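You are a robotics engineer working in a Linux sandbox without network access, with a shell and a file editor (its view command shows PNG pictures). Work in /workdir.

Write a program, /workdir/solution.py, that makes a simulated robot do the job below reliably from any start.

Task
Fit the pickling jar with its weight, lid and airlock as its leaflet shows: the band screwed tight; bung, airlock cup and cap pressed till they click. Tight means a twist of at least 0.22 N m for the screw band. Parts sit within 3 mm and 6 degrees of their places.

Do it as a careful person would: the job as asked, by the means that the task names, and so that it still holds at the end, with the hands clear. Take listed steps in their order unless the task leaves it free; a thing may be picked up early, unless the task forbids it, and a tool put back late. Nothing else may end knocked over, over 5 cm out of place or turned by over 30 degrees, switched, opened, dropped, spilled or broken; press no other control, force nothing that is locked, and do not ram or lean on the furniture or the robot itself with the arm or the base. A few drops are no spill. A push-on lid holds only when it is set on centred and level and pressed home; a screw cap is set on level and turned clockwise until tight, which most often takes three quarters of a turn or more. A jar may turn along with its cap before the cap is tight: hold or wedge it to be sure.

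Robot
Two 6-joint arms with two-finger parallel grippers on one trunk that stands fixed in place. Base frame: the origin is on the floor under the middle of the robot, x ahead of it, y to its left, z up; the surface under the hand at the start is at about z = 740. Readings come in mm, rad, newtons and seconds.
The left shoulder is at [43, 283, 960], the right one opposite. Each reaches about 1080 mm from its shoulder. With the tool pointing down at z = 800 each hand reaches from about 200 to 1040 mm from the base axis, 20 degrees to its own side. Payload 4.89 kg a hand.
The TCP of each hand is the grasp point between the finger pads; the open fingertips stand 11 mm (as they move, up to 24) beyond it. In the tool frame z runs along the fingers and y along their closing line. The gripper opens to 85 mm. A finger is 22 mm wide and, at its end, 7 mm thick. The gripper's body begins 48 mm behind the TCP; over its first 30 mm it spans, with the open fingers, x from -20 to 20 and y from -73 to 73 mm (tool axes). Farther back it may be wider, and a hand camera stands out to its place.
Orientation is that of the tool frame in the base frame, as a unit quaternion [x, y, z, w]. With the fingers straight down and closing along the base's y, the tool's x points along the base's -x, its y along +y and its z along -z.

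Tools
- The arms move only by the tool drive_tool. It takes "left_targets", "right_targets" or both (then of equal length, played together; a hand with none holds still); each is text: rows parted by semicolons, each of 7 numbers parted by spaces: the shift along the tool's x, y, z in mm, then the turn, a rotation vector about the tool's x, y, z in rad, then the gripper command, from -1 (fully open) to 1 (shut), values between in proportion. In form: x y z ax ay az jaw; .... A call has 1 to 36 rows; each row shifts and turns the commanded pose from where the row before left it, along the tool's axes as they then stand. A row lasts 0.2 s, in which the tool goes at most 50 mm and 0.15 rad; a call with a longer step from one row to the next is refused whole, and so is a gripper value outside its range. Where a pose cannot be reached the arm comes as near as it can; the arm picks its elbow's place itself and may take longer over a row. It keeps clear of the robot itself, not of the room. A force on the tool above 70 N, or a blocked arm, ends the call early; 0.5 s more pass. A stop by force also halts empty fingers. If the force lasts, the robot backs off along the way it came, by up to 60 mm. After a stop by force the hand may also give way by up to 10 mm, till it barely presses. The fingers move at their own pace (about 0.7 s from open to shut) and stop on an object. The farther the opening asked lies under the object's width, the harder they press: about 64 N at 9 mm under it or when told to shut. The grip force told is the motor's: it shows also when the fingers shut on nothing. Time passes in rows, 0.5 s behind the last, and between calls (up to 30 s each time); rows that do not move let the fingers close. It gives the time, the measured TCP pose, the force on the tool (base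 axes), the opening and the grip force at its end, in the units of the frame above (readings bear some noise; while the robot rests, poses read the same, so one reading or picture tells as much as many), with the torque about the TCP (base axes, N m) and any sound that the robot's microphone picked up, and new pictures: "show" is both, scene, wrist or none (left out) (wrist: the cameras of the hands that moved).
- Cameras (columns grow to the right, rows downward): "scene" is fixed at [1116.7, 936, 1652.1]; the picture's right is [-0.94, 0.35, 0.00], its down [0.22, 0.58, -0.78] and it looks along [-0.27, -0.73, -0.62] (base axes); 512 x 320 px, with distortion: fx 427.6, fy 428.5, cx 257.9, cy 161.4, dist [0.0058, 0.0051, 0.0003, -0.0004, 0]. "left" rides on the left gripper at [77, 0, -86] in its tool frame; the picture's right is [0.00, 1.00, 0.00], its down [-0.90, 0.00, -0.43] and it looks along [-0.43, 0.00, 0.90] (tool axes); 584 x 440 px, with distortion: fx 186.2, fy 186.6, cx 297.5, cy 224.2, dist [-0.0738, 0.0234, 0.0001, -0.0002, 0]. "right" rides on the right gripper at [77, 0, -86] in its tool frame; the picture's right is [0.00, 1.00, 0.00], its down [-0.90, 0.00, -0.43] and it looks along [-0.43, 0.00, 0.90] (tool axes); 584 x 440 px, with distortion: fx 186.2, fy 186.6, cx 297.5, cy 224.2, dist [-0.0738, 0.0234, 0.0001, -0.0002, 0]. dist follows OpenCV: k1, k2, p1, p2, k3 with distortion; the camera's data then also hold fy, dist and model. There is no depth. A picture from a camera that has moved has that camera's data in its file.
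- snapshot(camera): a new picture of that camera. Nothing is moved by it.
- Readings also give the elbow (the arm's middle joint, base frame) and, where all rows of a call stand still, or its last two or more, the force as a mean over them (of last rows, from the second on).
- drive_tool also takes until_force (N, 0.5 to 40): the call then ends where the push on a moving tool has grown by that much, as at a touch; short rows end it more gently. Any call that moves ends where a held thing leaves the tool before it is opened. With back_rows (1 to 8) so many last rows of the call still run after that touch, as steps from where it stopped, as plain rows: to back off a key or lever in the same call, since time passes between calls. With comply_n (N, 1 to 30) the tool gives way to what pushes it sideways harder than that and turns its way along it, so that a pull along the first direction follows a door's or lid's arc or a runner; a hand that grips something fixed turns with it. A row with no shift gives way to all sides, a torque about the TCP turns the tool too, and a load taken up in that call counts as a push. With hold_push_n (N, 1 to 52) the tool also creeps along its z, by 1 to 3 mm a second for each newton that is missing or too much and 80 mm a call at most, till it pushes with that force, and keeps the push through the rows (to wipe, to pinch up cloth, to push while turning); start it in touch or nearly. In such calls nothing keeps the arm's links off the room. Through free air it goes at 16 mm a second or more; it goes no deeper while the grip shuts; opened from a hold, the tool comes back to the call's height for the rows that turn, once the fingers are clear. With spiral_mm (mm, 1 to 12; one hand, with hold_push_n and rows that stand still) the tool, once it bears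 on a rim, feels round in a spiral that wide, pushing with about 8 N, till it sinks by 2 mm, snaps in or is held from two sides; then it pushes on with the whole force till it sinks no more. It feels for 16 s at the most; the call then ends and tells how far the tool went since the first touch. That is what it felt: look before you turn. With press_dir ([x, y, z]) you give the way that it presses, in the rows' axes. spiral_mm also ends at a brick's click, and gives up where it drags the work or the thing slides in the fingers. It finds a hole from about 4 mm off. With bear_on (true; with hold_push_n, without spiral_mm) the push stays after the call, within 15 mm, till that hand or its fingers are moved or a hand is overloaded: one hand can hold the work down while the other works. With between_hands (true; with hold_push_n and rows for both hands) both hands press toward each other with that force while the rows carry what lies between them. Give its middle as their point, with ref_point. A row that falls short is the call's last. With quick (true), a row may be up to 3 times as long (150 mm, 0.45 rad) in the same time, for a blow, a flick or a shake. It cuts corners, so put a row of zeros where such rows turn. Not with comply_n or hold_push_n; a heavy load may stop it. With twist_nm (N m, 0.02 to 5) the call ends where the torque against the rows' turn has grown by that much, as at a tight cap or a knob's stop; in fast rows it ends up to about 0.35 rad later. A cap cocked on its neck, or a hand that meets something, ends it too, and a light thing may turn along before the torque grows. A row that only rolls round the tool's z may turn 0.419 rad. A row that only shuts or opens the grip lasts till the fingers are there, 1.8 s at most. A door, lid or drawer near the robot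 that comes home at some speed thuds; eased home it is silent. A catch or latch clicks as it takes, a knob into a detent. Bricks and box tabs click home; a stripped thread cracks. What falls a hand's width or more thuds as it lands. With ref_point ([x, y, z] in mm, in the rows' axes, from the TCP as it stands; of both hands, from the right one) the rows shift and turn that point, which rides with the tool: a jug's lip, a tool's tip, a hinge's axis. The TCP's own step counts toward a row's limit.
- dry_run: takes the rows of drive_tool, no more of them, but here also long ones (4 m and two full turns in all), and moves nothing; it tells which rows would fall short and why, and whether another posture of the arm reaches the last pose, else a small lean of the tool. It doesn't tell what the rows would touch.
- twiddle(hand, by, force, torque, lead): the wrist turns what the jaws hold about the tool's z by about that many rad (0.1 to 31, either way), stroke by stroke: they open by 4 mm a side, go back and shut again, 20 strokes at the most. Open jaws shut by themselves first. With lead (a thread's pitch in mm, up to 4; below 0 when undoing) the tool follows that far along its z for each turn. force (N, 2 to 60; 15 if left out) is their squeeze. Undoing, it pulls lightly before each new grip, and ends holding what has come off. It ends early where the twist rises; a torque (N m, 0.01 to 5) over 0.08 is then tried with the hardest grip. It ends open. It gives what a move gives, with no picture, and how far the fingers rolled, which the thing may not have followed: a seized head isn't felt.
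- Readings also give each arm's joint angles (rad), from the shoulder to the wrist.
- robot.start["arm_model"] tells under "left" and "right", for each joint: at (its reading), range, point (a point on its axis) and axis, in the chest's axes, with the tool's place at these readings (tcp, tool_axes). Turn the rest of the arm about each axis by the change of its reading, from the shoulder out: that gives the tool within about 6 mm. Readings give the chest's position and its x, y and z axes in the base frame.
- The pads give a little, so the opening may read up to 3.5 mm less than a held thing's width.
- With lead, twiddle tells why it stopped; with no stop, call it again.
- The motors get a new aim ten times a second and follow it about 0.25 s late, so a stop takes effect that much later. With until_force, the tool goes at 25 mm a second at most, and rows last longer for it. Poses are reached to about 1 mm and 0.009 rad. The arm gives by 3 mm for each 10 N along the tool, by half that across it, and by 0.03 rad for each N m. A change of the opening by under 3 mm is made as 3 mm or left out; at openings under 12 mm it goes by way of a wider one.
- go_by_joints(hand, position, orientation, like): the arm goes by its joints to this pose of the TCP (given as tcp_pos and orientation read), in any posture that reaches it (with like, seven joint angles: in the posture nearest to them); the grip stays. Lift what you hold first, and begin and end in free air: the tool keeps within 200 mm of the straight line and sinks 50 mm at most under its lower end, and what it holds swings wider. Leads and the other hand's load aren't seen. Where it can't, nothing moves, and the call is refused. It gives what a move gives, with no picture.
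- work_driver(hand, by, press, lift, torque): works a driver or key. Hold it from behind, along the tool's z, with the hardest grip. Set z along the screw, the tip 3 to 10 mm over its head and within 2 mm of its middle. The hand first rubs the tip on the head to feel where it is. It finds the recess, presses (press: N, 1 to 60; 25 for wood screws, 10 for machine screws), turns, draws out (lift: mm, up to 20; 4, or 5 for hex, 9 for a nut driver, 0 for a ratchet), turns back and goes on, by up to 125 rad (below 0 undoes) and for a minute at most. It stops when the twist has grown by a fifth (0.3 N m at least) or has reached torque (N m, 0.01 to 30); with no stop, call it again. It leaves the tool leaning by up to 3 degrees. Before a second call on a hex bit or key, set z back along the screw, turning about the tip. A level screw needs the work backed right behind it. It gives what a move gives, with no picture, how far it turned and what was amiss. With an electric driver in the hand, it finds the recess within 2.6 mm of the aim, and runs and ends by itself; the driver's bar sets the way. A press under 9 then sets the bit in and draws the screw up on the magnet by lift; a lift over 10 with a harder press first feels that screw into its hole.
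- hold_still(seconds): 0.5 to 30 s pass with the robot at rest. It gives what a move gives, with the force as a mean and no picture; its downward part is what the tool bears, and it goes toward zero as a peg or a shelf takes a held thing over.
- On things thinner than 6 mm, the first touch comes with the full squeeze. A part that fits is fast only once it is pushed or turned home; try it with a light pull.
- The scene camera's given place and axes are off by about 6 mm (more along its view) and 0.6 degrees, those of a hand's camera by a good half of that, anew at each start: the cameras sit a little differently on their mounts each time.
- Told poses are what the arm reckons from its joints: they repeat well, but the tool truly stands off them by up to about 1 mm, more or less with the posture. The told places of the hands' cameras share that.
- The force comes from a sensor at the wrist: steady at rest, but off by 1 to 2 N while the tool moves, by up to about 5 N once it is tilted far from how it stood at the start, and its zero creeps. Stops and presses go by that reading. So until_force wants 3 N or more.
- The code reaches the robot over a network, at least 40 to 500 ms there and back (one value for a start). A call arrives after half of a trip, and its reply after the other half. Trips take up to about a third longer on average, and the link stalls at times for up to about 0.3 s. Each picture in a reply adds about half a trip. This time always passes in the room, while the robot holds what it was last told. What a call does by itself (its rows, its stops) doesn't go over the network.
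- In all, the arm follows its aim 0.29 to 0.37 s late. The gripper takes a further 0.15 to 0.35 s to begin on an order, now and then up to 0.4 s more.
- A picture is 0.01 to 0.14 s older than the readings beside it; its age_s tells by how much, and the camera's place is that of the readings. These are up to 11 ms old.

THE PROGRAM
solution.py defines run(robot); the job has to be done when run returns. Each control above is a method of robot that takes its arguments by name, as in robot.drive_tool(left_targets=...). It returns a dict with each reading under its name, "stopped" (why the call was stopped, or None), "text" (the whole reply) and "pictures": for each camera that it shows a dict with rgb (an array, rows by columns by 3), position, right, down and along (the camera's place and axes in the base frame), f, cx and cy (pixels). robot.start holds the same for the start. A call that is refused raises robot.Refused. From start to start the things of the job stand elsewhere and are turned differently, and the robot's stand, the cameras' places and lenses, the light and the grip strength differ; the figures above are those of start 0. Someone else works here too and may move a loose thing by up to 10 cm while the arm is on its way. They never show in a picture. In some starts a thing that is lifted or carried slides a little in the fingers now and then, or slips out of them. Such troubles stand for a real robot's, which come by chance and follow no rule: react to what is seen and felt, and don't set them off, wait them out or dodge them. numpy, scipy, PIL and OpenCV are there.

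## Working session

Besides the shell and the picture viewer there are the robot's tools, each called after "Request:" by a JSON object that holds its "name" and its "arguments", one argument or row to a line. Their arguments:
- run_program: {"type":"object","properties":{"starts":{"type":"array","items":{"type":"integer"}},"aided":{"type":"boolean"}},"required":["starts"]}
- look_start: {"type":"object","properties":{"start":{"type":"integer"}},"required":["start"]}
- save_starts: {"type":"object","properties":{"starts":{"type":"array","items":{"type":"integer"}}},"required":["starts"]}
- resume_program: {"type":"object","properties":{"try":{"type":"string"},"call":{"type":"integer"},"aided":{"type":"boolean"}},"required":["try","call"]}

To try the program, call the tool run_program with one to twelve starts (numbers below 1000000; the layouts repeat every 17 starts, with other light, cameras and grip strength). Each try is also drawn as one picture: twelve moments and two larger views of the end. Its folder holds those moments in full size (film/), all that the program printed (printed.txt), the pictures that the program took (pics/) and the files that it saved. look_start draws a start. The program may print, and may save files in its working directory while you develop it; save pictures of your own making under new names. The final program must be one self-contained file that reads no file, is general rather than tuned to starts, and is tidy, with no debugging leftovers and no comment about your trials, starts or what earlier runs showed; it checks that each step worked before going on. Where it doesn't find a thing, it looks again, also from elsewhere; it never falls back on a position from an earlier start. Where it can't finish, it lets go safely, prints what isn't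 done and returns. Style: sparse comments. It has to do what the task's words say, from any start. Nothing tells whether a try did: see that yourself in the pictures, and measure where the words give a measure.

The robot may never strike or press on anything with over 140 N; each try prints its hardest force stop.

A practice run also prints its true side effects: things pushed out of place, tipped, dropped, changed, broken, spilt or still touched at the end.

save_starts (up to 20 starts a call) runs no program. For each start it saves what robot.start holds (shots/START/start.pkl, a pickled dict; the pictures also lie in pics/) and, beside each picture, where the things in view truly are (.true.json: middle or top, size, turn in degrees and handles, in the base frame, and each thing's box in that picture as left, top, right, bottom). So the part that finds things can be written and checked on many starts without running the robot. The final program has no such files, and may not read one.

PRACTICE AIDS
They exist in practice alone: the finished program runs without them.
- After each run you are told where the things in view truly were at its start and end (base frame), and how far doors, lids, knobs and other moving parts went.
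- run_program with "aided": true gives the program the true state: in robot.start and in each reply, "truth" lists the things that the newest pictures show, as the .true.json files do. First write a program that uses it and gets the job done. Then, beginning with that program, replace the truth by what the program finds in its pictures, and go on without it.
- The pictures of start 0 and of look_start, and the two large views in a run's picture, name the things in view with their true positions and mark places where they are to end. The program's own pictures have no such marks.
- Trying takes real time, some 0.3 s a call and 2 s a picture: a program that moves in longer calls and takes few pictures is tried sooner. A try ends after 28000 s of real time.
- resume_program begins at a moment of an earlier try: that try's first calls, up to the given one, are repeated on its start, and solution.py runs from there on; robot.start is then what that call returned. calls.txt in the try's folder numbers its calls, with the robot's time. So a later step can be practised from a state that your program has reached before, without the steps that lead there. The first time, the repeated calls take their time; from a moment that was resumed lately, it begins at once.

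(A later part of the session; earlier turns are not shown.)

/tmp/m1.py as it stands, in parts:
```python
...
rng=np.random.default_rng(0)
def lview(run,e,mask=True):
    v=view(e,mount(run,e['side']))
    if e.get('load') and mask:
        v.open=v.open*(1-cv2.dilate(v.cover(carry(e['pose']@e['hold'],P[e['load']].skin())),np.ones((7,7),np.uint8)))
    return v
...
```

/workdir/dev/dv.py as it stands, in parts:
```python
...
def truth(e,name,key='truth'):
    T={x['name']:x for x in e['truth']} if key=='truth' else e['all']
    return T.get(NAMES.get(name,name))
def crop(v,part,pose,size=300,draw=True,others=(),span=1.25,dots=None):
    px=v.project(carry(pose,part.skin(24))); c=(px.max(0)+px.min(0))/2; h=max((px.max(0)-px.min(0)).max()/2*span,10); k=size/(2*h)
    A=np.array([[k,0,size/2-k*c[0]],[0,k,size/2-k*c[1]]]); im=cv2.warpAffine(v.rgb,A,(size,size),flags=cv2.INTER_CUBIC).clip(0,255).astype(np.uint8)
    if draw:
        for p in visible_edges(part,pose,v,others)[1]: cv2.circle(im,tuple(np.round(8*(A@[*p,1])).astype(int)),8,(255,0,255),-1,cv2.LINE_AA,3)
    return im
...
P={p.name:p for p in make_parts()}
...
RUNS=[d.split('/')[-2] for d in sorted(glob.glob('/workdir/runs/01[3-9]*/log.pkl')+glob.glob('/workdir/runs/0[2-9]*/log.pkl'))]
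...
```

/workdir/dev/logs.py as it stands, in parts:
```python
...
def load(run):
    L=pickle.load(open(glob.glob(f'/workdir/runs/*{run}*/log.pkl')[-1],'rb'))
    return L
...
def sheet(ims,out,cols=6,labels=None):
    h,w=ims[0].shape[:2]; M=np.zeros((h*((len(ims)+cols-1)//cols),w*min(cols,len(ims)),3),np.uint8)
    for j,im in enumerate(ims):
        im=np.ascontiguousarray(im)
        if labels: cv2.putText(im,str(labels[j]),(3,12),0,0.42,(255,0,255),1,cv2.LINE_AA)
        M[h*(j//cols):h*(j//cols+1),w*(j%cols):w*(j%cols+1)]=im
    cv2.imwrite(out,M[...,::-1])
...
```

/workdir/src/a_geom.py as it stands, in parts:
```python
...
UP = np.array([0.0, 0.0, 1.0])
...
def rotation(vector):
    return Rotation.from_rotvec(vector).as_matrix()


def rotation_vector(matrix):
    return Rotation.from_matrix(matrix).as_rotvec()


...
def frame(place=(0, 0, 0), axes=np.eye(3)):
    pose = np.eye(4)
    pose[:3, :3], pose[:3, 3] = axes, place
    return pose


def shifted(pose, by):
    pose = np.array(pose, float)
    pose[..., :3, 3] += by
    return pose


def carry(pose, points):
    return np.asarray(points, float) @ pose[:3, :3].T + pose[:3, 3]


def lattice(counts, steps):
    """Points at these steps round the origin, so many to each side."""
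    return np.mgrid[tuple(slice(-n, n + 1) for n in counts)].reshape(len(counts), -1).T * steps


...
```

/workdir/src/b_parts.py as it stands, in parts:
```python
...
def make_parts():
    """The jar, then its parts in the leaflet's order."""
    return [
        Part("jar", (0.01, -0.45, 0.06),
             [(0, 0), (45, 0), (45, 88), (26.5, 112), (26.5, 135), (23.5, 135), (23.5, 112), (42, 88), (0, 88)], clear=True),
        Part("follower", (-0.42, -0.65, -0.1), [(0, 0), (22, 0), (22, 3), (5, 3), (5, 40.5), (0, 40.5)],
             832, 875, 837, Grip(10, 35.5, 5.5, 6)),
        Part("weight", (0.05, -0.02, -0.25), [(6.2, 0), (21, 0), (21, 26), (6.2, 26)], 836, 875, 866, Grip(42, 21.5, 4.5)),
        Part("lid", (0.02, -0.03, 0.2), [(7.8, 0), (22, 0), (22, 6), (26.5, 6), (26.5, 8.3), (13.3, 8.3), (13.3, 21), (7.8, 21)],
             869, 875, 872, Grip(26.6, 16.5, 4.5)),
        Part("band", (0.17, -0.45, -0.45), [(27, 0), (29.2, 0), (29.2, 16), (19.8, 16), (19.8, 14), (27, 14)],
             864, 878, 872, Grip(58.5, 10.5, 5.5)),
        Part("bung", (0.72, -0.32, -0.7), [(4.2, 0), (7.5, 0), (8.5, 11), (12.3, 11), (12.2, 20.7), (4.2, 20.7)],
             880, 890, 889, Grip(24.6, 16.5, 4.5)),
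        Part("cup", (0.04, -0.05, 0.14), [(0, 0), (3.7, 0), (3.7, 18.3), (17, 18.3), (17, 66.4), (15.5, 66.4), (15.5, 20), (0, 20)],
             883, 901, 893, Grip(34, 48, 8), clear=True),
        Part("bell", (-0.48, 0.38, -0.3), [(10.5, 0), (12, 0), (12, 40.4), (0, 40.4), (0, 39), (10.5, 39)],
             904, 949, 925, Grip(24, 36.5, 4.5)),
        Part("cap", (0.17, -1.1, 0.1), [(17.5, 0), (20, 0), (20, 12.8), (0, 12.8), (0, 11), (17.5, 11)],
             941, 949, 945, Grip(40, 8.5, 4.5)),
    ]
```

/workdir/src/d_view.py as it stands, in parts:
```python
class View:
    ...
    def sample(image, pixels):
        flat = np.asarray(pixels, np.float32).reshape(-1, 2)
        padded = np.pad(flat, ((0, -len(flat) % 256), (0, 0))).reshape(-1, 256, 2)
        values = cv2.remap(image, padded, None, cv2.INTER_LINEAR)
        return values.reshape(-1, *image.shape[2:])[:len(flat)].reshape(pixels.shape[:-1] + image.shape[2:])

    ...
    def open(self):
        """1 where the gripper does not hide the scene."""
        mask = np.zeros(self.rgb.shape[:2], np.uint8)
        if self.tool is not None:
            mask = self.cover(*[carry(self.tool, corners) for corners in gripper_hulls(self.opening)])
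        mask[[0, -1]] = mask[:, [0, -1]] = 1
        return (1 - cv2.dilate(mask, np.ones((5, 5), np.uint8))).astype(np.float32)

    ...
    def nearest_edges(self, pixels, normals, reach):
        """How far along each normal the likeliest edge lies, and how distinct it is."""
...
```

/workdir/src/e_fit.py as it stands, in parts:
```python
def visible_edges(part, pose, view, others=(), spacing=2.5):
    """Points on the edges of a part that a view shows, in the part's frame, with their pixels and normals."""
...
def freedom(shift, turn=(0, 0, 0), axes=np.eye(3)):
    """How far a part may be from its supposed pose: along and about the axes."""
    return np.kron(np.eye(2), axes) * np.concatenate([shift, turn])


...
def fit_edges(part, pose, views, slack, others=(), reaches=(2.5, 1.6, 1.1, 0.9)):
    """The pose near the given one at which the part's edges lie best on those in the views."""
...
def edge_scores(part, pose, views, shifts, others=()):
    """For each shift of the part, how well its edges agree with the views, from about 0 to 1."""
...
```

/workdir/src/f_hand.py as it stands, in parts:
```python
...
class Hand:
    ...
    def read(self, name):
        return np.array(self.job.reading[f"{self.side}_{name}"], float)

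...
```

```bash
cd /workdir; sed -i 's/\[(6.2, 0), (21, 0), (21, 26), (6.2, 26)\]/[(7.3, 0), (21, 0), (21, 26), (7.3, 26)]/' src/b_parts.py; cat > /tmp/m5.py <<'E'
__name__='x'; exec(open('/tmp/m1.py').read())
def match_held(part,hold,v,wide=True):
    tool=v.tool; axes=tool[:3,:3]; pivot=tool[:3,3]+axes[:,2]*15
    poses=[frame(pivot,rotation(axes[:,1]*a))@shifted(tool@hold,-pivot) for a in np.arange(-3,4)*0.09]
    shifts=lattice((5,0,6),1.5)@axes.T
    scores=np.array([edge_scores(part,p,[v],shifts) for p in poses])
    scores-=0.004*np.linalg.norm(shifts,axis=1)+0.01*abs(np.arange(-3,4))[:,None]
    i,j=np.unravel_index(scores.argmax(),scores.shape)
    pose=fit_edges(part,shifted(poses[i],shifts[j]),[v],freedom((1,.3,1),(.004,.03,.004),axes),(),(1.6,1.1,.9))
    return edge_scores(part,pose,[v],np.zeros((1,3)))[0],np.linalg.inv(tool)@pose
def diff(part,a,b):
    return np.array([*(a-b)[:3,3],np.degrees(rotation_vector(a[:3,:3]@b[:3,:3].T)[1])])
if __name__=='x' and len(sys.argv)>1:
  out=[]
  for run in RUNS[int(sys.argv[1])::2]:
    L=load(run); first=None
    for i,e in enumerate(L[:200]):
        w=e['tag'].split()
        if e.get('load') and w[0] in('held','over'):
            part=P[e['load']]; v=lview(run,e,False); t=truth(e,e['load'],'all')
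            if w[0]=='held': prior=e['hold']
            else: prior=frame([0,0,15],rotation([0,rng.uniform(-.2,.2),0]))@shifted(e['hold'],[rng.uniform(-4,4),0,-15+rng.uniform(-5,5)])
            t1=time.time(); s,h=match_held(part,prior,v); dt=time.time()-t1
            tc=carry(np.linalg.inv(e['pose']),t['centre'])-carry(e['hold'],UP*part.height/2)
            if w[0]=='held': first=h; tc0=tc
            out.append((run,i,part.name,w[0],s,diff(part,h,e['hold']),diff(part,h,first),tc-tc0,dt,t['tilt']))
  pickle.dump(out,open('/tmp/m5_%s.pkl'%sys.argv[1],'wb'))
E
export OMP_NUM_THREADS=1 OPENBLAS_NUM_THREADS=1; time (python3 /tmp/m5.py 0 & python3 /tmp/m5.py 1; wait)
cat > /tmp/m5s.py <<'E'
import pickle,numpy as np
np.set_printoptions(suppress=True,precision=1,linewidth=200)
O=sum((pickle.load(open('/tmp/m5_%d.pkl'%k,'rb')) for k in(0,1)),[])
for n in 'jar follower weight lid band bung cup bell cap'.split():
  for st,k in(('held',5),('over',5),('over',6)):
    R=[o for o in O if o[2]==n and o[3]==st]
    if R:
        S=np.array([o[4] for o in R]); D=np.array([o[k] for o in R])
        print('%-8s %-4s %d n=%2d score %.2f/%.2f'%(n,st,k,len(R),S.min(),np.median(S)),'mean',D.mean(0),'sd',D.std(0),'max',abs(D).max(0))
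for o in O:
    if o[3]=='over' and abs(o[6]).max()>1.5: print(o[0][-3:],*o[1:4],'%.2f'%o[4],o[6],o[7],o[9])
E
python3 /tmp/m5s.py
```

```text
follower held 5 n=13 score 0.46/0.86 mean [-1.9  0.2 -1.  -5. ] sd [2.2 0.2 0.6 2.9] max [ 9.1  0.7  2.2 14.8]
follower over 5 n=12 score 0.73/0.79 mean [-2.   0.2  0.6 -3.7] sd [1.2 0.4 1.8 3.7] max [4.2 0.9 3.  9.7]
follower over 6 n=12 score 0.73/0.79 mean [-0.6  0.   1.5  0.5] sd [0.9 0.3 1.8 3.7] max [1.8 0.7 3.8 5.8]
weight   held 5 n=12 score 0.57/0.66 mean [-1.6  0.2  1.1 -1. ] sd [1.3 0.3 0.7 2. ] max [3.7 0.6 2.8 5.6]
weight   over 5 n=12 score 0.53/0.63 mean [-2.2  0.1  1.5 -3.2] sd [0.9 0.3 0.7 1.6] max [3.8 0.7 2.4 5.5]
weight   over 6 n=12 score 0.53/0.63 mean [-0.6 -0.1  0.4 -2.1] sd [0.8 0.4 0.6 1.8] max [2.  0.8 1.2 4.9]
lid      held 5 n= 5 score 0.75/0.79 mean [-1.   0.3  0.6 -0.6] sd [0.7 0.4 1.1 0.9] max [1.8 0.7 2.  1.2]
lid      over 5 n=16 score 0.68/0.75 mean [-0.7 -0.3  0.2  0.3] sd [0.5 0.4 1.  0.6] max [1.6 0.8 1.8 1.2]
lid      over 6 n=16 score 0.68/0.75 mean [ 0.3 -0.3 -1.3  1.1] sd [0.5 0.2 1.  0.7] max [1.2 0.6 3.7 2.2]
band     held 5 n=12 score 0.73/0.80 mean [-0.3  0.3 -0.2  0.5] sd [0.7 0.4 0.5 0.4] max [1.6 0.9 1.2 1.2]
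band     over 5 n= 7 score 0.76/0.86 mean [-0.4  0.2 -2.2 -0.1] sd [0.5 0.4 2.  1.1] max [1.7 0.7 6.3 2.5]
band     over 6 n= 7 score 0.76/0.86 mean [-0.1 -0.1 -1.9 -0.4] sd [0.3 0.4 2.  1.3] max [0.5 0.9 5.8 3.1]
bung     held 5 n= 1 score 0.68/0.68 mean [-1.  -0.2  0.5 -2.3] sd [0. 0. 0. 0.] max [1.  0.2 0.5 2.3]
bung     over 5 n= 1 score 0.79/0.79 mean [-1.8  0.1  2.5  0.5] sd [0. 0. 0. 0.] max [1.8 0.1 2.5 0.5]
bung     over 6 n= 1 score 0.79/0.79 mean [-0.9  0.3  2.1  2.8] sd [0. 0. 0. 0.] max [0.9 0.3 2.1 2.8]
cup      held 5 n= 3 score 0.62/0.69 mean [-2.2  0.2  0.4 -3.3] sd [1.5 0.1 2.6 6.3] max [ 4.   0.4  3.1 12.3]
cup      over 5 n= 1 score 0.69/0.69 mean [-3.1  0.1  0.3  0.2] sd [0. 0. 0. 0.] max [3.1 0.1 0.3 0.2]
cup      over 6 n= 1 score 0.69/0.69 mean [ 0.9 -0.2 -2.7 -0.9] sd [0. 0. 0. 0.] max [0.9 0.2 2.7 0.9]
bell     held 5 n= 2 score 0.73/0.74 mean [-2.2  0.2  3.9  2.2] sd [0.5 0.1 2.  3.2] max [2.7 0.3 5.9 5.4]
bell     over 5 n= 1 score 0.75/0.75 mean [-2.8  0.   4.5 -0.1] sd [0. 0. 0. 0.] max [2.8 0.  4.5 0.1]
bell     over 6 n= 1 score 0.75/0.75 mean [-0.1 -0.  -1.4 -5.5] sd [0. 0. 0. 0.] max [0.1 0.  1.4 5.5]
cap      held 5 n= 1 score 0.73/0.73 mean [-1.3  0.2  1.9 -1.1] sd [0. 0. 0. 0.] max [1.3 0.2 1.9 1.1]
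cap      over 5 n= 1 score 0.77/0.77 mean [-1.4  0.1  1.7  2.8] sd [0. 0. 0. 0.] max [1.4 0.1 1.7 2.8]
cap      over 6 n= 1 score 0.77/0.77 mean [-0.1 -0.1 -0.2  3.9] sd [0. 0. 0. 0.] max [0.1 0.1 0.2 3.9]
111 34 follower over 0.80 [ 0.6  0.7 -1.7  5.8] [-0.4  0.2  0.4] 0
111 64 lid over 0.75 [ 0.4 -0.6 -1.8  1.8] [ 0.1 -0.8 -1.1] 0
111 66 lid over 0.75 [ 0.7 -0.4 -1.5  1.8] [ 0.1 -0.4 -0.5] 0
111 74 lid over 0.73 [ 0.7  0.2 -3.7  2. ] [-0.6 -0.4 -2. ] 0
111 80 lid over 0.75 [ 1.2 -0.2 -2.9  2.2] [-0.2 -1.3 -0.6] 0
205 31 follower over 0.75 [-1.1 -0.2  2.1  1.6] [0.3 0.  0.4] 0
205 43 weight over 0.62 [-1.5 -0.3  1.1 -3.6] [ 0.1 -0.5 -0.1] 0
208 47 weight over 0.61 [-1.   0.2  1.  -2. ] [-0.  -0.2  0.3] 0
208 59 lid over 0.68 [ 0.9 -0.5 -1.9  1.4] [-0.  -0.  -0.1] 0
211 31 follower over 0.79 [-0.2  0.2  1.9  3.6] [0.7 0.4 0.2] 0
213 31 follower over 0.77 [-1.5  0.4  2.4  0.6] [0.1 1.2 0.7] 0
213 43 weight over 0.64 [-1.8  0.1 -0.6 -4.9] [-0.4 -0.9 -0.2] 0
218 31 follower over 0.74 [-1.8  0.2  3.1 -5. ] [ 0.2 -0.1  0.2] 0
218 43 weight over 0.66 [-2.   0.1  1.2 -4.9] [ 0.  -0.2 -0. ] 0
218 98 band over 0.89 [-0.2 -0.1 -3.1 -3.1] [ 0.5  0.5 -2.4] 2
218 113 band over 0.87 [-0.4 -0.1 -2.8 -0.2] [-0.5  0.7 -3. ] 1
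103 71 band over 0.80 [ 0.   0.4 -5.8  1.2] [ 0.1 -0.4 -5.5] 0
204 31 follower over 0.78 [-0.8 -0.4  3.1  2.9] [-0.2 -0.2  0.4] 0
207 43 weight over 0.53 [-0.1  0.1  0.9 -2.5] [ 0.6 -0.6  0.2] 0
209 31 follower over 0.77 [-1.7  0.2  3.8 -4.7] [ 0.6  0.3 -1. ] 0
209 43 weight over 0.59 [-0.2  0.1 -0.7 -4. ] [-0.7 -0.1 -0.5] 0
212 31 follower over 0.82 [ 0.9  0.1 -1.2  5.6] [ 0.1 -0.1 -0.6] 0
212 43 weight over 0.62 [-0.5 -0.7  0.4 -2.4] [ 0.6 -0.4  0.2] 1
216 31 follower over 0.73 [-1.6  0.1  3.  -5.4] [-0.5 -0.3 -0.5] 0
216 82 lid over 0.71 [ 0.7 -0.4 -1.8  2.2] [-0.3 -0.6  0.3] 0
216 120 bung over 0.79 [-0.9  0.3  2.1  2.8] [-0.   1.2  0.7] 0
216 142 cup over 0.69 [ 0.9 -0.2 -2.7 -0.9] [-0.1 -0.4 -1. ] 2
216 171 bell over 0.75 [-0.1 -0.  -1.4 -5.5] [0.4 0.4 0.5] 0
216 183 cap over 0.77 [-0.1 -0.1 -0.2  3.9] [-0.1  0.4  0.6] 1
real	0m7.864s
user	0m13.854s
sys	0m0.731s
```

```bash
cd /workdir; cat > /tmp/m6.py <<'E'
__name__='x'; exec(open('/tmp/m1.py').read())
def slide(part,hold,a,b):
    _,px,nm=visible_edges(part,a.tool@hold,a,(),1.5)
    keep=b.sample(b.open,px)>.9; px,nm=px[keep],nm[keep]
    off,w=a.nearest_edges(px,nm,1.2); px=px+off[:,None]*nm
    off2,w2=b.nearest_edges(px,nm,2.5)
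    good=w>.6
    W=(w*w2)[good]; d=off2[good]
    o=np.argsort(abs(d)); c=np.cumsum(W[o])/W.sum()
    rows=np.average(np.clip(d,-3,3)*nm[good,1],weights=W)/np.average(nm[good,1]**2,weights=W)
    return good.sum(),abs(d[o])[np.searchsorted(c,[.5,.7])],rows
for run in RUNS:
    L=load(run); first=None; line=''
    for i,e in enumerate(L[:200]):
        w=e['tag'].split()
        if e.get('load') and w[0] in('held','over'):
            part=P[e['load']]; v=lview(run,e,False); t=truth(e,e['load'],'all')
            tc=carry(np.linalg.inv(e['pose']),t['centre'])
            if w[0]=='held': first=v; tc0=tc; hold=e['hold']; continue
            n,q,r=slide(part,hold,first,v); d=tc-tc0
            line+=' |%d %s %d %.2f %.2f r%.1f'%(i,part.name[:3],n,*q,r)+(' T%.1f,%.1f'%(d[0],d[2]) if abs(d[::2]).max()>1.15 else '')
    print(run[-3:],line)
E
python3 /tmp/m6.py
```

```text
102 
103  |35 fol 124 0.26 0.36 r-0.1 |47 wei 152 0.37 0.58 r-0.0 |59 lid 237 0.24 0.43 r-0.0 |71 ban 345 1.58 2.58 r0.9 T0.1,-5.5
111  |34 fol 144 0.26 0.41 r0.1 |46 wei 152 0.37 0.87 r0.1 |58 lid 228 0.27 0.51 r0.0 |60 lid 228 0.27 0.58 r-0.0 |62 lid 228 0.27 0.50 r-0.0 |64 lid 225 0.29 0.54 r0.0 |66 lid 227 0.27 0.52 r-0.0 |68 lid 225 0.35 0.53 r0.0 |70 lid 226 0.30 0.50 r0.0 |72 lid 227 0.37 0.51 r0.0 |74 lid 221 0.30 0.54 r-0.0 T-0.6,-2.0 |76 lid 224 0.30 0.48 r-0.0 T-0.2,-1.2 |78 lid 225 0.32 0.50 r0.0 |80 lid 225 0.23 0.46 r0.0 |92 ban 376 0.51 0.93 r-0.0
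204  |31 fol 112 0.20 0.37 r-0.0 |43 wei 137 0.11 0.30 r0.0
205  |31 fol 124 0.13 0.24 r0.1 |43 wei 159 0.17 0.44 r0.2
207  |31 fol 116 0.19 0.33 r0.0 |43 wei 150 0.25 0.70 r-0.1
208  |35 fol 122 0.15 0.29 r-0.1 |47 wei 149 0.24 0.73 r-0.1 |59 lid 234 0.29 0.55 r-0.1 |71 ban 326 0.33 0.75 r0.3
209  |31 fol 117 0.30 0.56 r-0.1 |43 wei 141 0.16 0.34 r-0.2
211  |31 fol 109 0.20 0.32 r-0.2 |43 wei 149 0.17 0.33 r0.0
212  |31 fol 124 0.21 0.35 r-0.1 |43 wei 163 0.27 0.69 r-0.0
213  |31 fol 144 0.21 0.40 r0.2 |43 wei 147 0.26 0.57 r0.1
216  |31 fol 118 0.23 0.36 r-0.2 |43 wei 122 0.19 0.49 r0.3 |82 lid 220 0.30 0.60 r-0.1 |94 ban 321 0.56 0.86 r0.2 |120 bun 72 0.56 1.13 r-0.4 |142 cup 113 1.13 1.50 r1.2 |171 bel 60 0.17 0.36 r0.1 |183 cap 113 0.48 0.68 r0.7
218  |31 fol 123 0.16 0.34 r0.2 |43 wei 146 0.23 0.65 r-0.1 |55 lid 236 0.28 0.57 r0.0 |83 ban 361 0.60 1.20 r-0.7 |98 ban 333 0.98 1.89 r1.6 T0.5,-2.4 |113 ban 378 2.24 2.85 r1.6 T-0.5,-3.0
```

```bash
cd /workdir; cat > /tmp/m6.py <<'E'
__name__='x'; exec(open('/tmp/m1.py').read())
def slide(part,hold,a,b):
    _,px,nm=visible_edges(part,a.tool@hold,a,(),1.5)
    off,w=a.nearest_edges(px,nm,1.2); px=px+off[:,None]*nm
    shifts=lattice((0,60),0.25)
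    S=(b.sample(b.grain,px+shifts[:,None])*a.sample(a.grain,px)).sum((1,2))/(a.sample(a.grain,px)**2).sum()
    return shifts[S.argmax(),1],S.max(),S[60]
for run in RUNS:
    L=load(run); first=None; line=''
    for i,e in enumerate(L[:200]):
        w=e['tag'].split()
        if e.get('load') and w[0] in('held','over','inspect'):
            part=P[e['load']]; v=lview(run,e,False); t=truth(e,e['load'],'all')
            tc=carry(np.linalg.inv(e['pose']),t['centre'])
            if w[0]=='held': first=v; tc0=tc; hold=e['hold']; continue
            if w[0]=='inspect' and L[i-1]['tag']==e['tag']: continue
            s,m,z=slide(part,hold,first,v); d=tc-tc0
            line+=' |%d%s %s %.1f %.0f/%.0f'%(i,w[0][0],part.name[:3],s,100*m,100*z)+(' T%.1f,%.1f'%(d[0],d[2]) if abs(d[::2]).max()>1.15 else '')
    print(run[-3:],line)
E
python3 /tmp/m6.py
```

```text
102 
103  |33i fol -0.5 96/96 |35o fol 0.2 89/89 |45i wei 0.0 93/93 |47o wei 0.2 87/87 |57i lid -0.5 89/88 |59o lid 0.0 84/84 |69i ban 5.2 95/50 T-0.5,-5.0 |71o ban 4.8 89/55 T0.1,-5.5
111  |32i fol -0.2 97/97 |34o fol 0.2 86/86 |44i wei -0.5 77/77 |46o wei 0.5 76/75 |56i lid -0.5 91/90 |58o lid 0.0 84/84 |60o lid 0.0 84/84 |62o lid 0.0 85/85 |64o lid 0.0 84/84 |66o lid 0.0 85/85 |68o lid 0.0 86/86 |70o lid 0.0 86/86 |72o lid 0.0 86/86 |74o lid -0.2 83/83 T-0.6,-2.0 |76o lid 0.0 85/85 T-0.2,-1.2 |78o lid 0.0 86/86 |80o lid 0.0 83/83 |90i ban -0.2 102/101 |92o ban -0.2 95/95
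204  |29i fol 0.0 93/93 |31o fol 0.2 88/88 |41i wei 0.0 84/84 |43o wei 0.0 85/85
205  |29i fol 0.0 94/94 |31o fol 0.5 85/85 |41i wei -0.2 87/87 |43o wei 0.0 86/86
207  |29i fol -0.2 95/95 |31o fol -6.8 88/88 |41i wei -0.2 83/83 |43o wei -0.2 76/76
208  |33i fol -0.5 96/95 |35o fol 0.2 88/87 |45i wei 0.0 96/96 |47o wei 0.0 85/85 |57i lid 0.0 89/89 |59o lid 0.0 79/79 |69i ban 0.8 98/96 |71o ban 0.5 89/89
209  |29i fol -0.8 87/86 |31o fol 0.0 84/84 |41i wei 0.0 91/91 |43o wei 0.0 80/80
211  |29i fol 0.8 90/90 |31o fol 0.2 82/81 |41i wei 0.2 91/91 |43o wei 0.2 81/81
212  |29i fol 0.2 93/93 |31o fol 0.0 88/88 |41i wei 0.0 86/86 |43o wei 0.0 77/77
213  |29i fol -0.2 96/95 |31o fol 0.2 88/88 |41i wei 0.2 82/82 |43o wei 0.2 78/77
216  |29i fol -0.5 97/96 |31o fol 0.2 85/85 |41i wei 0.5 91/90 |43o wei 0.2 81/81 |80i lid -0.2 79/79 |82o lid -0.2 78/78 |92i ban 0.8 95/95 |94o ban 0.0 79/79 |118i bun 0.2 75/74 |120o bun 0.2 80/80 |140i cup 0.5 82/81 |142o cup 0.5 79/77 |169i bel 0.0 98/98 |171o bel 0.2 95/95 |181i cap 1.0 80/76 |183o cap 1.0 80/75
218  |29i fol 0.0 94/94 |31o fol 0.5 87/86 |41i wei -0.2 74/73 T1.2,-0.0 |43o wei 0.0 81/81 |53i lid -0.2 87/87 |55o lid -0.2 87/87 |65i ban 5.5 83/44 T0.8,-5.1 |81i ban 0.2 98/98 |83o ban 1.2 94/92 |96i ban 0.5 94/94 |98o ban 2.8 90/71 T0.5,-2.4 |111i ban 0.0 83/83 |113o ban 3.0 77/49 T-0.5,-3.0
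```

```bash
cd /workdir; cat > /tmp/m6.py <<'E'
__name__='x'; exec(open('/tmp/m1.py').read())
def slide(part,hold,a,b):
    _,px,nm=visible_edges(part,a.tool@hold,a,(),1.5)
    off,w=a.nearest_edges(px,nm,1.2); px=px+off[:,None]*nm
    def slopes(v,p):
        g=v.sample(v.tones,p+.75*nm)-v.sample(v.tones,p-.75*nm)
        return g/np.sqrt((g**2).sum(-1,keepdims=True)+(1.5*v.faint)**2)*v.sample(v.open,p)[...,None]
    shifts=lattice((0,40),0.25); W=nm[:,1:]**2
    A=slopes(a,px); B=slopes(b,px+shifts[:,None])
    S=(W*A*B).sum((1,2))/np.sqrt((W*A*A).sum()*(W*B*B).sum((1,2)))
    S2=(W*A*B).sum((1,2))/(W*A*A).sum()
    return shifts[S2.argmax(),1],S2.max(),S2[40],S2[[28,52]].max()
for run in RUNS:
    L=load(run); first=None; line=''
    for i,e in enumerate(L[:200]):
        w=e['tag'].split()
        if e.get('load') and w[0] in('held','over','inspect'):
            part=P[e['load']]; v=lview(run,e,False); t=truth(e,e['load'],'all')
            tc=carry(np.linalg.inv(e['pose']),t['centre'])
            if w[0]=='held': first=v; tc0=tc; hold=e['hold']; continue
            if w[0]=='inspect' and L[i-1]['tag']==e['tag'] or L[i-2]['tag']==e['tag']: continue
            s,m,z,z3=slide(part,hold,first,v); d=tc-tc0
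            line+=' |%d%s %s %.1f %.0f/%.0f/%.0f'%(i,w[0][0],part.name[:3],s,100*m,100*z,100*z3)+(' T%.1f,%.1f'%(d[0],d[2]) if abs(d[::2]).max()>1.15 else '')
    print(run[-3:],line)
E
python3 /tmp/m6.py
```

```text
102 
103  |33i fol 1.2 85/81/77 |35o fol 0.2 83/83/65 |45i wei 0.0 83/83/29 |47o wei -0.2 59/59/23 |57i lid -0.8 77/73/35 |59o lid -0.5 88/88/-8 |69i ban 5.2 46/-32/6 T-0.5,-5.0 |71o ban -10.0 16/-16/3 T0.1,-5.5
111  |32i fol -2.5 67/48/61 |34o fol 1.5 67/51/55 |44i wei 0.2 53/52/17 |46o wei 1.2 43/36/18 |56i lid -0.5 65/64/25 |58o lid 0.0 88/88/1 |90i ban 0.5 52/48/-5 |92o ban 1.5 55/26/34
204  |29i fol 2.5 66/65/64 |31o fol 1.2 70/62/61 |41i wei -1.0 79/76/23 |43o wei -0.5 77/76/26
205  |29i fol -0.5 88/87/60 |31o fol 2.0 67/58/56 |41i wei -0.8 82/78/6 |43o wei -0.8 53/50/-0
207  |29i fol -0.2 89/89/75 |31o fol -2.0 84/70/78 |41i wei -0.2 81/81/24 |43o wei 0.2 50/50/5
208  |33i fol 0.0 95/95/70 |35o fol 1.8 78/69/64 |45i wei 0.0 84/84/17 |47o wei 0.2 50/50/10 |57i lid -0.2 80/80/21 |59o lid 0.0 73/73/-7 |69i ban 0.2 45/45/-3 |71o ban 0.8 55/52/19
209  |29i fol -2.0 67/61/53 |31o fol 0.8 72/67/61 |41i wei 0.0 73/73/24 |43o wei -0.8 55/55/19
211  |29i fol 1.5 75/69/59 |31o fol 1.5 74/50/54 |41i wei -0.8 55/54/5 |43o wei 0.0 38/38/-5
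212  |29i fol 0.0 90/90/73 |31o fol 1.2 79/69/62 |41i wei -0.2 72/71/22 |43o wei 0.0 47/47/10
213  |29i fol 1.0 88/80/70 |31o fol 1.2 77/67/60 |41i wei 0.0 74/74/20 |43o wei 0.0 61/61/24
216  |29i fol -0.2 92/92/72 |31o fol 1.2 77/63/57 |41i wei -0.2 81/81/11 |43o wei -0.2 66/66/23 |80i lid -0.5 67/66/32 |82o lid -0.8 80/77/10 |92i ban -0.8 23/19/-6 |94o ban 10.0 18/10/-2 |118i bun -0.8 59/54/37 |120o bun -2.8 64/33/63 |140i cup 1.5 84/79/65 |142o cup 1.2 84/78/54 |169i bel 0.0 80/80/54 |171o bel 0.2 76/76/50 |181i cap -1.2 30/29/12 |183o cap -1.8 19/11/11
218  |29i fol 1.0 81/75/59 |31o fol 1.8 71/54/59 |41i wei -1.2 35/28/2 T1.2,-0.0 |43o wei -0.2 46/46/3 |53i lid -1.2 70/58/37 |55o lid -1.0 87/83/9 |65i ban 5.8 26/-25/-2 T0.8,-5.1 |81i ban 0.8 49/45/0 |83o ban 0.5 43/39/8 |96i ban -0.8 16/15/-21 |98o ban 2.0 9/-27/3 T0.5,-2.4 |111i ban -0.2 26/26/1 |113o ban 3.2 24/4/24 T-0.5,-3.0
```

```bash
cd /workdir; cat > /tmp/m7.py <<'E'
__name__='x'; exec(open('/tmp/m1.py').read())
ims=[];lab=[]
for run,I in(('014_start207',[28,29,31]),('014_start216',[91,92,94,117,118,120,139,140,142,168,169,171,180,181,183]),('014_start218',[96,98])):
    L=load(run)
    for i in I:
        e=L[i]; v=lview(run,e,False); part=P[e['load']]
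        ims.append(crop(v,part,e['pose']@e['hold'],250,e['tag'][:4]=='held',span=1.3)); lab.append('%s %d %s'%(run[-3:],i,e['tag']))
sheet(ims,'v/m1.png',6,lab)
E
python3 /tmp/m7.py
```

```text
(no output)
```

View /workdir/v/m1.png

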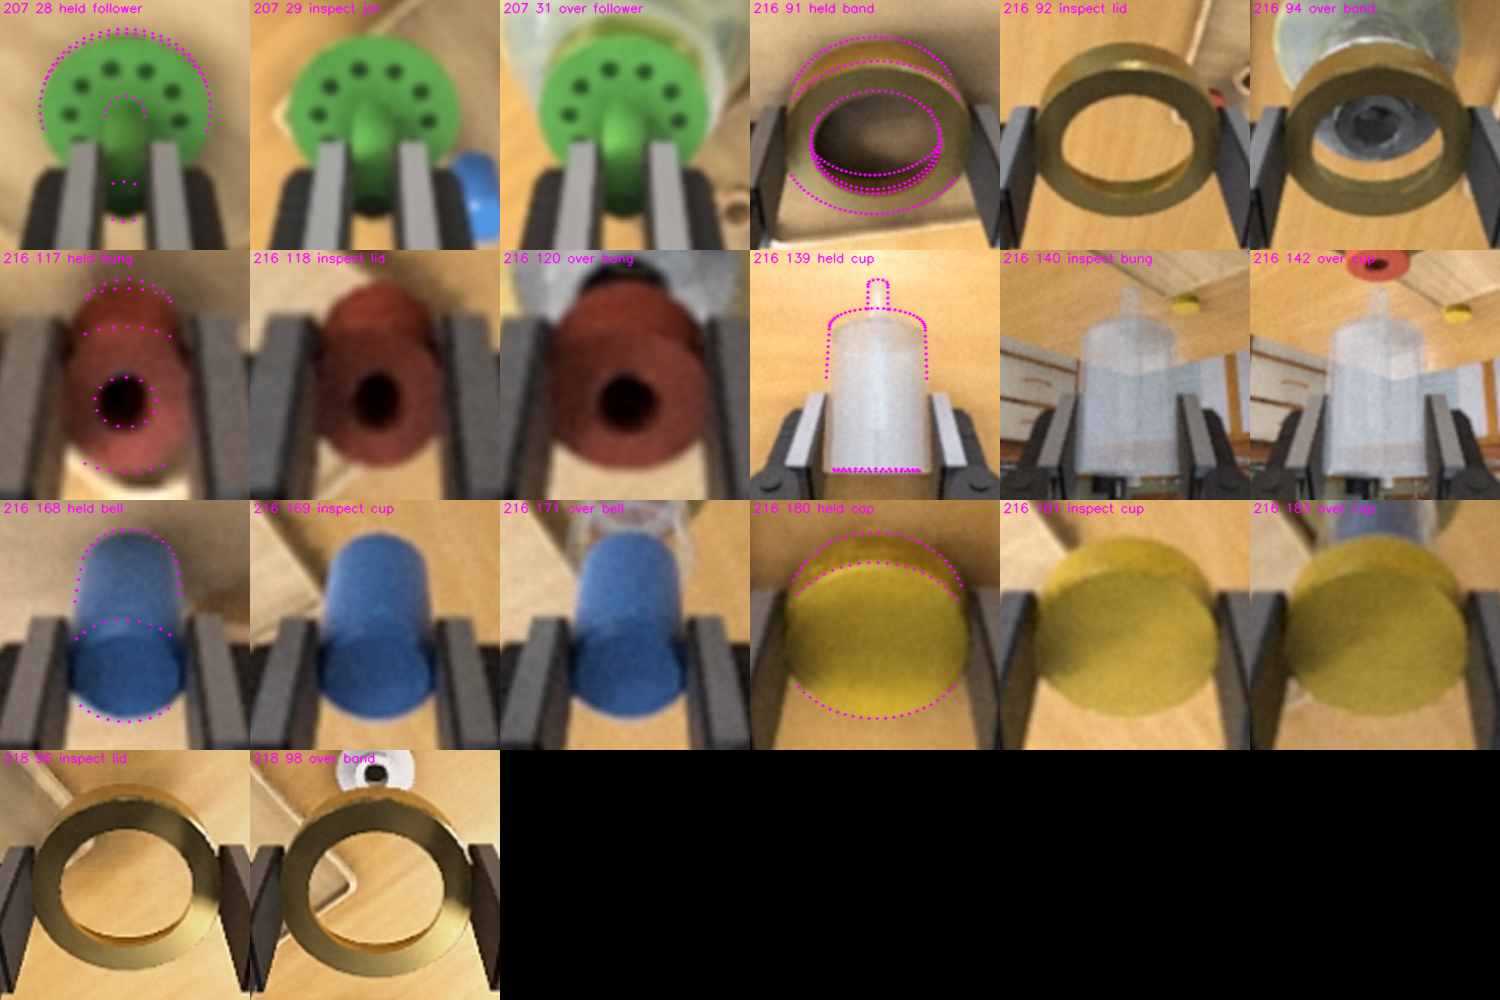

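```bash
cd /workdir; python3 dev/logs.py held 014_start218 013_start103 | grep -E "band" | cut -c1-120; sed -n '/^ 6[0-9] /p;/^ 9[2-9] /p' runs/014_start218/log.txt | cut -c1-150; grep -c . runs/014_start218/log.txt; grep -n "Trying" runs/014_start218/log.txt; grep -n -B3 -A3 "held thing" runs/014_start216/calls.txt | cut -c1-260 | head -20
```

```text
014_start218 64 266.5 held band band [-1.6 -0.5 17. ] 0 58.1
014_start218 65 273.1 inspect lid band [-0.8 -0.8 11.9] 0 58.1
014_start218 66 275.7 inspect lid band [-0.7 -0.5 10.8] 7 58.1
014_start218 80 323.9 held band band [-2.  -0.4 18.5] 0 58.1
014_start218 81 330.7 inspect lid band [-2.  -0.1 18.6] 0 58.1
014_start218 82 332.7 inspect lid band [-1.7  0.7 18.8] 0 58.1
014_start218 83 336.6 over band band [-1.6  0.6 18.6] 0 58.1
014_start218 84 345.2 in band band [-1.8  0.1 18.9] 0 58.1
014_start218 95 382.7 held band band [-2.9 -0.4 17.8] 0 58.7
014_start218 96 387.2 inspect lid band [-2.4 -0.1 17.1] 0 58.7
014_start218 97 388.8 inspect lid band [-2.4  0.3 17.1] 0 58.7
014_start218 98 392.7 over band band [-2.3  0.1 15.3] 2 58.4
014_start218 99 398.0 in band band [-2.6 -0.  15.1] 2 58.4
014_start218 110 436.3 held band band [ 2.  -0.6 16. ] 0 58.1
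014_start218 111 440.4 inspect lid band [ 1.9 -0.6 15.6] 0 58.1
014_start218 112 443.7 inspect lid band [ 1.7 -0.7 13.8] 1 58.1
014_start218 113 447.5 over band band [ 1.4  0.1 13.1] 1 58.1
014_start218 114 452.8 in band band [ 1.6  0.1 13.8] 1 58.1
013_start103 68 229.9 held band band [ 0.   0.3 15.6] 0 58.1
013_start103 69 235.0 inspect lid band [-0.4  0.2 10.6] 0 58.1
013_start103 70 236.8 inspect lid band [-0.1  0.8 11. ] 0 58.1
013_start103 71 239.8 over band band [ 0.2 -0.1 10.1] 0 58.1
013_start103 72 244.0 in band band [-0.1  0.6 10.5] 0 58.1
013_start103 80 264.4 held band band [ 0.1  0.2 16.5] 0 58.1
 60  251.4 inspect band       right [ 928.2 -292.   805.1] w 69.6/0 ([866.0, -255.0, 754.0], 0, 77.0, [746.0, 762.0])
 61  254.4 approach band      right [ 866.6 -255.3  815.2] w 69.6/0 ([866.0, -255.0, 754.0], 0, 77.0, [746.0, 762.0])
 62  257.0 approach band      right [ 865.2 -255.   785.7] w 69.6/0 ([866.0, -255.0, 754.0], 0, 77.0, [746.0, 762.0])
 63  259.8 at band            right [ 866.4 -255.1  770.1] w 69.6/0 ([866.0, -255.0, 754.0], 0, 77.0, [746.0, 762.0])
 64  266.5 held band          right [ 865.4 -255.5  771. ] w 58.1/45 ([867.0, -256.0, 754.0], 0, 77.0, [746.0, 762.0])
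 65  273.1 inspect lid        right [814.   70.4 911.9] w 58.1/44 ([841.0, -21.0, 879.0], 0, 101.0, [869.0, 890.0])
 66  275.7 inspect lid        right [885.2 -91.8 893.8] w 58.1/45 ([890.0, -139.0, 855.0], 53, 96.0, [825.0, 886.0])
 67  287.9 scene band         None None None ([867.0, -255.0, 754.0], 0, 88.0, [746.0, 762.0])
 68  290.6 search band        right [ 879.8 -325.   980.2] w 68.0/0 ([867.0, -255.0, 754.0], 0, 88.0, [746.0, 762.0])
 69  293.0 search band        right [ 881.2 -184.1  981.1] w 68.0/0 ([867.0, -255.0, 754.0], 0, 88.0, [746.0, 762.0])
 92  374.1 approach band      right [ 975.8 -280.4  809.4] w 70.0/0 ([976.0, -280.0, 748.0], 0, -49.0, [740.0, 756.0])
 93  376.7 approach band      right [ 976.  -281.8  780. ] w 70.0/0 ([976.0, -280.0, 748.0], 0, -49.0, [740.0, 756.0])
 94  379.4 at band            right [ 975.7 -280.7  763.9] w 70.0/0 ([976.0, -280.0, 748.0], 0, -49.0, [740.0, 756.0])
 95  382.7 held band          right [ 976.4 -280.4  766. ] w 58.7/46 ([976.0, -280.0, 748.0], 0, -49.0, [740.0, 756.0])
 96  387.2 inspect lid        right [ 919.7 -345.6  795.3] w 58.7/46 ([977.0, -280.0, 750.0], 0, 134.0, [740.0, 761.0])
 97  388.8 inspect lid        right [ 920.3 -346.3  795.3] w 58.7/45 ([977.0, -280.0, 750.0], 0, 134.0, [740.0, 761.0])
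 98  392.7 over band          right [ 976.7 -280.3  912.5] w 58.4/45 ([977.0, -280.0, 897.0], 2, -76.0, [888.0, 907.0])
 99  398.0 in band            right [ 976.  -281.1  885.3] w 58.4/45 ([976.0, -281.0, 870.0], 2, -76.0, [861.0, 880.0])
152
81:Trying again: the lid is not where it was
88:Trying again: the band is not where it was
108:Trying again: the band is not where it was
128:Trying again: the band is not where it was
148:Trying again: the band is not where it was
```

```bash
cd /workdir; cat > /tmp/m8.py <<'E'
__name__='x'; exec(open('/tmp/m1.py').read())
def slid(hold,x,z,a): return frame([x,0,z+15],rotation([0,a,0]))@shifted(hold,-15*UP)
def local(part,hold,v,slack):
    pose=fit_edges(part,v.tool@hold,[v],freedom(slack[:3],slack[3:],v.tool[:3,:3]),(),(1.6,1.1,.9))
    _,px,nm=visible_edges(part,pose,v,(),1.5); off,w=v.nearest_edges(px,nm,.9)
    return np.linalg.inv(v.tool)@pose,(w*np.exp(-.5*(off/.6)**2)).mean()
def hyps(part,ref,v):
    A=np.arange(-3,4)*.07; sh=lattice((5,0,7),1.2)
    S=np.array([edge_scores(part,v.tool@slid(ref,0,0,a),[v],sh@v.tool[:3,:3].T) for a in A])-0.003*np.linalg.norm(sh,axis=1)-.1*abs(A)[:,None]
    H=[local(part,ref,v,(1e-3,.3,1e-3,0,0,0))]
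    j=np.where(sh[:,0]==0,S[3],-9).argmax(); H.append(local(part,shifted(ref,sh[j]),v,(0,.3,1,0,0,0)))
    j=S[3].argmax(); H.append(local(part,shifted(ref,sh[j]),v,(1,.3,1,0,0,0)))
    i,j=np.unravel_index(S.argmax(),S.shape); H.append(local(part,slid(ref,*sh[j,::2],A[i]),v,(1,.3,1,0,.03,0)))
    return H
out=[]
for run in RUNS[int(sys.argv[1])::2]:
    L=load(run)
    for i,e in enumerate(L[:200]):
        w=e['tag'].split()
        if e.get('load') and w[0] in('held','over') and L[i-2]['tag']!=e['tag']:
            part=P[e['load']]; v=lview(run,e,False); t=truth(e,e['load'],'all'); tc=carry(np.linalg.inv(e['pose']),t['centre'])
            if w[0]=='held': ref=local(part,e['hold'],v,(.4,.3,.4,0,.005,0))[0]; tc0=tc; h0=e['hold']; continue
            true=shifted(ref,[0,0,(tc-tc0)[2]*(abs((tc-tc0)[2])>2)])
            for kind in range(7):
                s=rng.choice([-1,1]); p=[(0,0,0),(0,s*rng.uniform(2,6),0),(0,s*rng.uniform(1,2),0),(s*rng.uniform(2,4),0,0),(0,0,s*rng.uniform(.08,.18)),(*rng.uniform(-3,3,2),0),(*rng.uniform(-3,3,2),rng.uniform(-.1,.1))][kind]
                H=hyps(part,slid(true,*p),v)
                out.append((run,i,part.name,kind,[h[1] for h in H],[[*(h[0]-true)[[0,2],3],np.degrees(rotation_vector(h[0][:3,:3]@true[:3,:3].T)[1])] for h in H],(ref-h0)[[0,2],3]))
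pickle.dump(out,open('/tmp/m8_%s.pkl'%sys.argv[1],'wb'))
E
export OMP_NUM_THREADS=1 OPENBLAS_NUM_THREADS=1; time (python3 /tmp/m8.py 0 & python3 /tmp/m8.py 1; wait)
cat > /tmp/m8s.py <<'E'
import pickle,numpy as np
np.set_printoptions(suppress=True,precision=1,linewidth=200)
O=sum((pickle.load(open('/tmp/m8_%d.pkl'%k,'rb')) for k in(0,1)),[])
for pen in([0,0,0,0],[0,.02,.04,.06],[0,.04,.08,.12],[0,.03,9,.08],[0,.05,9,.12],[0,.08,.16,.2]):
    print(pen)
    for k,name in enumerate(('none','z','z small','x','rot','xz','all')):
        R=[o for o in O if o[3]==k]; C=[np.argmax(np.array(o[4])-pen) for o in R]; E=np.array([o[5][c] for o,c in zip(R,C)])
        print('  %-8s'%name,np.bincount(C,minlength=4),'rms',np.sqrt((E**2).mean(0)),'90%',np.percentile(abs(E),90,0),'max',abs(E).max(0))
for n in 'follower weight lid band bung cup bell cap'.split():
    R=[o for o in O if o[2]==n and o[3]==0]; print(n,len(R),np.mean([o[4] for o in R],0).round(2).tolist(),np.max([np.array(o[4])-o[4][0] for o in R],0).round(2).tolist(),'ref-hold',np.mean([o[6] for o in R],0),np.std([o[6] for o in R],0))
E
python3 /tmp/m8s.py
```

```text
[0, 0, 0, 0]
  none     [ 0  1  1 38] rms [1.2 1.  3.4] 90% [1.9 1.4 5. ] max [ 3.2  2.1 10.1]
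  z        [ 0  3  3 34] rms [1.2 1.2 2.4] 90% [2.  2.  4.5] max [3.3 2.7 5.9]
  z small  [ 0  0  2 38] rms [1.2 1.  3.4] 90% [2.  1.5 5. ] max [ 3.2  2.8 10.3]
  x        [ 0  0  5 35] rms [1.2 1.  3.7] 90% [2.  1.5 5.2] max [ 3.1  2.1 11.3]
  rot      [ 0  0  2 38] rms [1.1 1.  3.4] 90% [1.8 1.4 5.1] max [2.6 2.6 9. ]
  xz       [ 0  0  3 37] rms [1.2 1.1 3. ] 90% [1.8 1.7 4.9] max [2.9 2.9 9.5]
  all      [ 0  0  2 38] rms [1.2 1.  3.4] 90% [2.  1.5 4.7] max [ 3.3  2.  11.4]
[0, 0.02, 0.04, 0.06]
  none     [ 7 13  4 16] rms [1.  1.1 2.8] 90% [1.7 1.6 4.7] max [ 3.1  2.4 10.1]
  z        [ 0 21  4 15] rms [1.  1.1 2.1] 90% [2.  1.7 4.2] max [3.1 2.9 5.1]
  z small  [ 6 13  4 17] rms [1.1 1.2 2.8] 90% [2.  1.8 4.7] max [ 3.1  2.9 10.3]
  x        [ 0  0 21 19] rms [1.2 1.1 3.6] 90% [2.  1.6 5.2] max [ 3.1  2.5 11.3]
  rot      [ 0  1  6 33] rms [2.  1.4 4. ] 90% [2.2 1.7 7.4] max [10.8  6.1 10.2]
  xz       [ 0  4 12 24] rms [1.2 1.2 3. ] 90% [1.8 1.7 4.9] max [2.9 3.2 9.5]
  all      [ 2  4  8 26] rms [1.2 1.1 3.3] 90% [1.9 1.8 4.2] max [ 2.4  2.2 11.4]
[0, 0.04, 0.08, 0.12]
  none     [19 11  2  8] rms [0.9 1.  2.2] 90% [1.6 1.6 3.1] max [ 3.1  2.4 10.1]
  z        [ 1 28  2  9] rms [1.  1.2 1.8] 90% [2.  1.8 3.3] max [3.1 2.9 5.1]
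  z small  [12 17  2  9] rms [1.  1.2 1.7] 90% [2.  1.8 3.2] max [3.1 2.9 5.2]
  x        [ 0  1 22 17] rms [1.2 1.1 3.5] 90% [2.1 1.7 5.2] max [ 3.1  2.5 11.3]
  rot      [ 1  3  7 29] rms [2.1 1.4 4.5] 90% [2.4 1.7 8. ] max [10.8  6.1 10.2]
  xz       [ 0 10 12 18] rms [1.2 1.3 2.9] 90% [1.9 2.1 4.9] max [2.6 3.5 9.5]
  all      [ 3  6 13 18] rms [1.9 1.8 3.4] 90% [2.  2.1 4.4] max [ 8.7  7.2 11.4]
[0, 0.03, 9, 0.08]
  none     [12 13  0 15] rms [1.  1.  2.7] 90% [1.7 1.6 4.7] max [ 3.2  2.2 10.1]
  z        [ 0 26  0 14] rms [1.  1.1 2. ] 90% [2.  1.7 4.2] max [3.3 2.7 5.1]
  z small  [10 15  0 15] rms [1.  1.2 2.5] 90% [2.  1.7 4.3] max [ 3.2  2.8 10.3]
  x        [ 0  1  0 39] rms [2.2 1.9 4.2] 90% [2.4 1.9 7.2] max [ 9.7  8.9 11.3]
  rot      [ 1  2  0 37] rms [1.2 1.  3.4] 90% [2.2 1.4 5.3] max [3.2 2.6 9. ]
  xz       [ 0 12  0 28] rms [1.2 1.4 3. ] 90% [2.  2.1 4.9] max [2.8 4.2 9.5]
  all      [ 3  4  0 33] rms [1.3 1.1 3.3] 90% [1.8 1.7 4.3] max [ 3.3  2.2 11.4]
[0, 0.05, 9, 0.12]
  none     [23  7  0 10] rms [0.9 0.9 2.2] 90% [1.6 1.6 3.1] max [ 3.2  2.2 10.1]
  z        [ 1 28  0 11] rms [1.  1.2 1.8] 90% [2.  1.8 3.3] max [3.3 2.7 5.1]
  z small  [12 16  0 12] rms [1.  1.2 1.8] 90% [2.  1.8 3.2] max [3.2 2.8 5.2]
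  x        [ 0  1  0 39] rms [2.2 1.9 4.2] 90% [2.4 1.9 7.2] max [ 9.7  8.9 11.3]
  rot      [ 1  3  0 36] rms [1.3 1.  3.6] 90% [2.2 1.4 5.8] max [3.2 2.6 9. ]
  xz       [ 1 13  0 26] rms [1.3 1.4 3. ] 90% [2.  2.2 4.9] max [2.8 4.2 9.5]
  all      [ 3  5  0 32] rms [1.3 1.1 3.3] 90% [1.9 1.7 4.3] max [ 3.3  2.2 11.4]
[0, 0.08, 0.16, 0.2]
  none     [33  6  0  1] rms [0.1 0.6 0.5] 90% [0.  1.3 0. ] max [0.9 2.2 3.2]
  z        [ 2 33  2  3] rms [0.7 1.2 0.8] 90% [0.3 2.  0. ] max [3.1 2.9 3.2]
  z small  [13 22  2  3] rms [0.8 1.2 0.7] 90% [0.4 1.8 0. ] max [3.1 2.9 3.1]
  x        [ 0  8 18 14] rms [1.5 1.7 3.3] 90% [2.5 2.4 5.2] max [ 3.6  5.2 11.3]
  rot      [ 4  4  7 25] rms [2.3 1.4 5. ] 90% [3.1 1.9 8.1] max [10.8  6.1 10.2]
  xz       [ 6 17  7 10] rms [1.2 1.5 2.5] 90% [2.  2.4 4. ] max [2.6 3.2 9.5]
  all      [ 6  9 10 15] rms [2.  2.  3.5] 90% [2.4 3.1 4.5] max [ 8.7  7.2 11.4]
follower 12 [0.6, 0.64, 0.62, 0.67] [0.0, 0.09, 0.09, 0.17] ref-hold [-0.9 -0.4] [0.4 0.2]
weight 12 [0.45, 0.5, 0.53, 0.58] [0.0, 0.2, 0.27, 0.32] ref-hold [-0.8  0.4] [0.6 0.4]
lid 5 [0.53, 0.56, 0.57, 0.58] [0.0, 0.05, 0.08, 0.08] ref-hold [-0.6  0.2] [0.4 0.5]
band 7 [0.51, 0.6, 0.62, 0.63] [0.0, 0.25, 0.26, 0.27] ref-hold [-0.3 -0.2] [0.5 0.3]
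bung 1 [0.6, 0.61, 0.62, 0.63] [0.0, 0.01, 0.02, 0.03] ref-hold [-0.2  0.1] [0. 0.]
cup 1 [0.24, 0.47, 0.55, 0.55] [0.0, 0.23, 0.31, 0.31] ref-hold [-1.2  0.1] [0. 0.]
bell 1 [0.66, 0.67, 0.82, 0.84] [0.0, 0.01, 0.16, 0.18] ref-hold [-0.4  0.7] [0. 0.]
cap 1 [0.42, 0.41, 0.64, 0.71] [0.0, -0.01, 0.21, 0.29] ref-hold [-0.3  0.7] [0. 0.]
real	0m33.752s
user	1m3.359s
sys	0m0.572s
```

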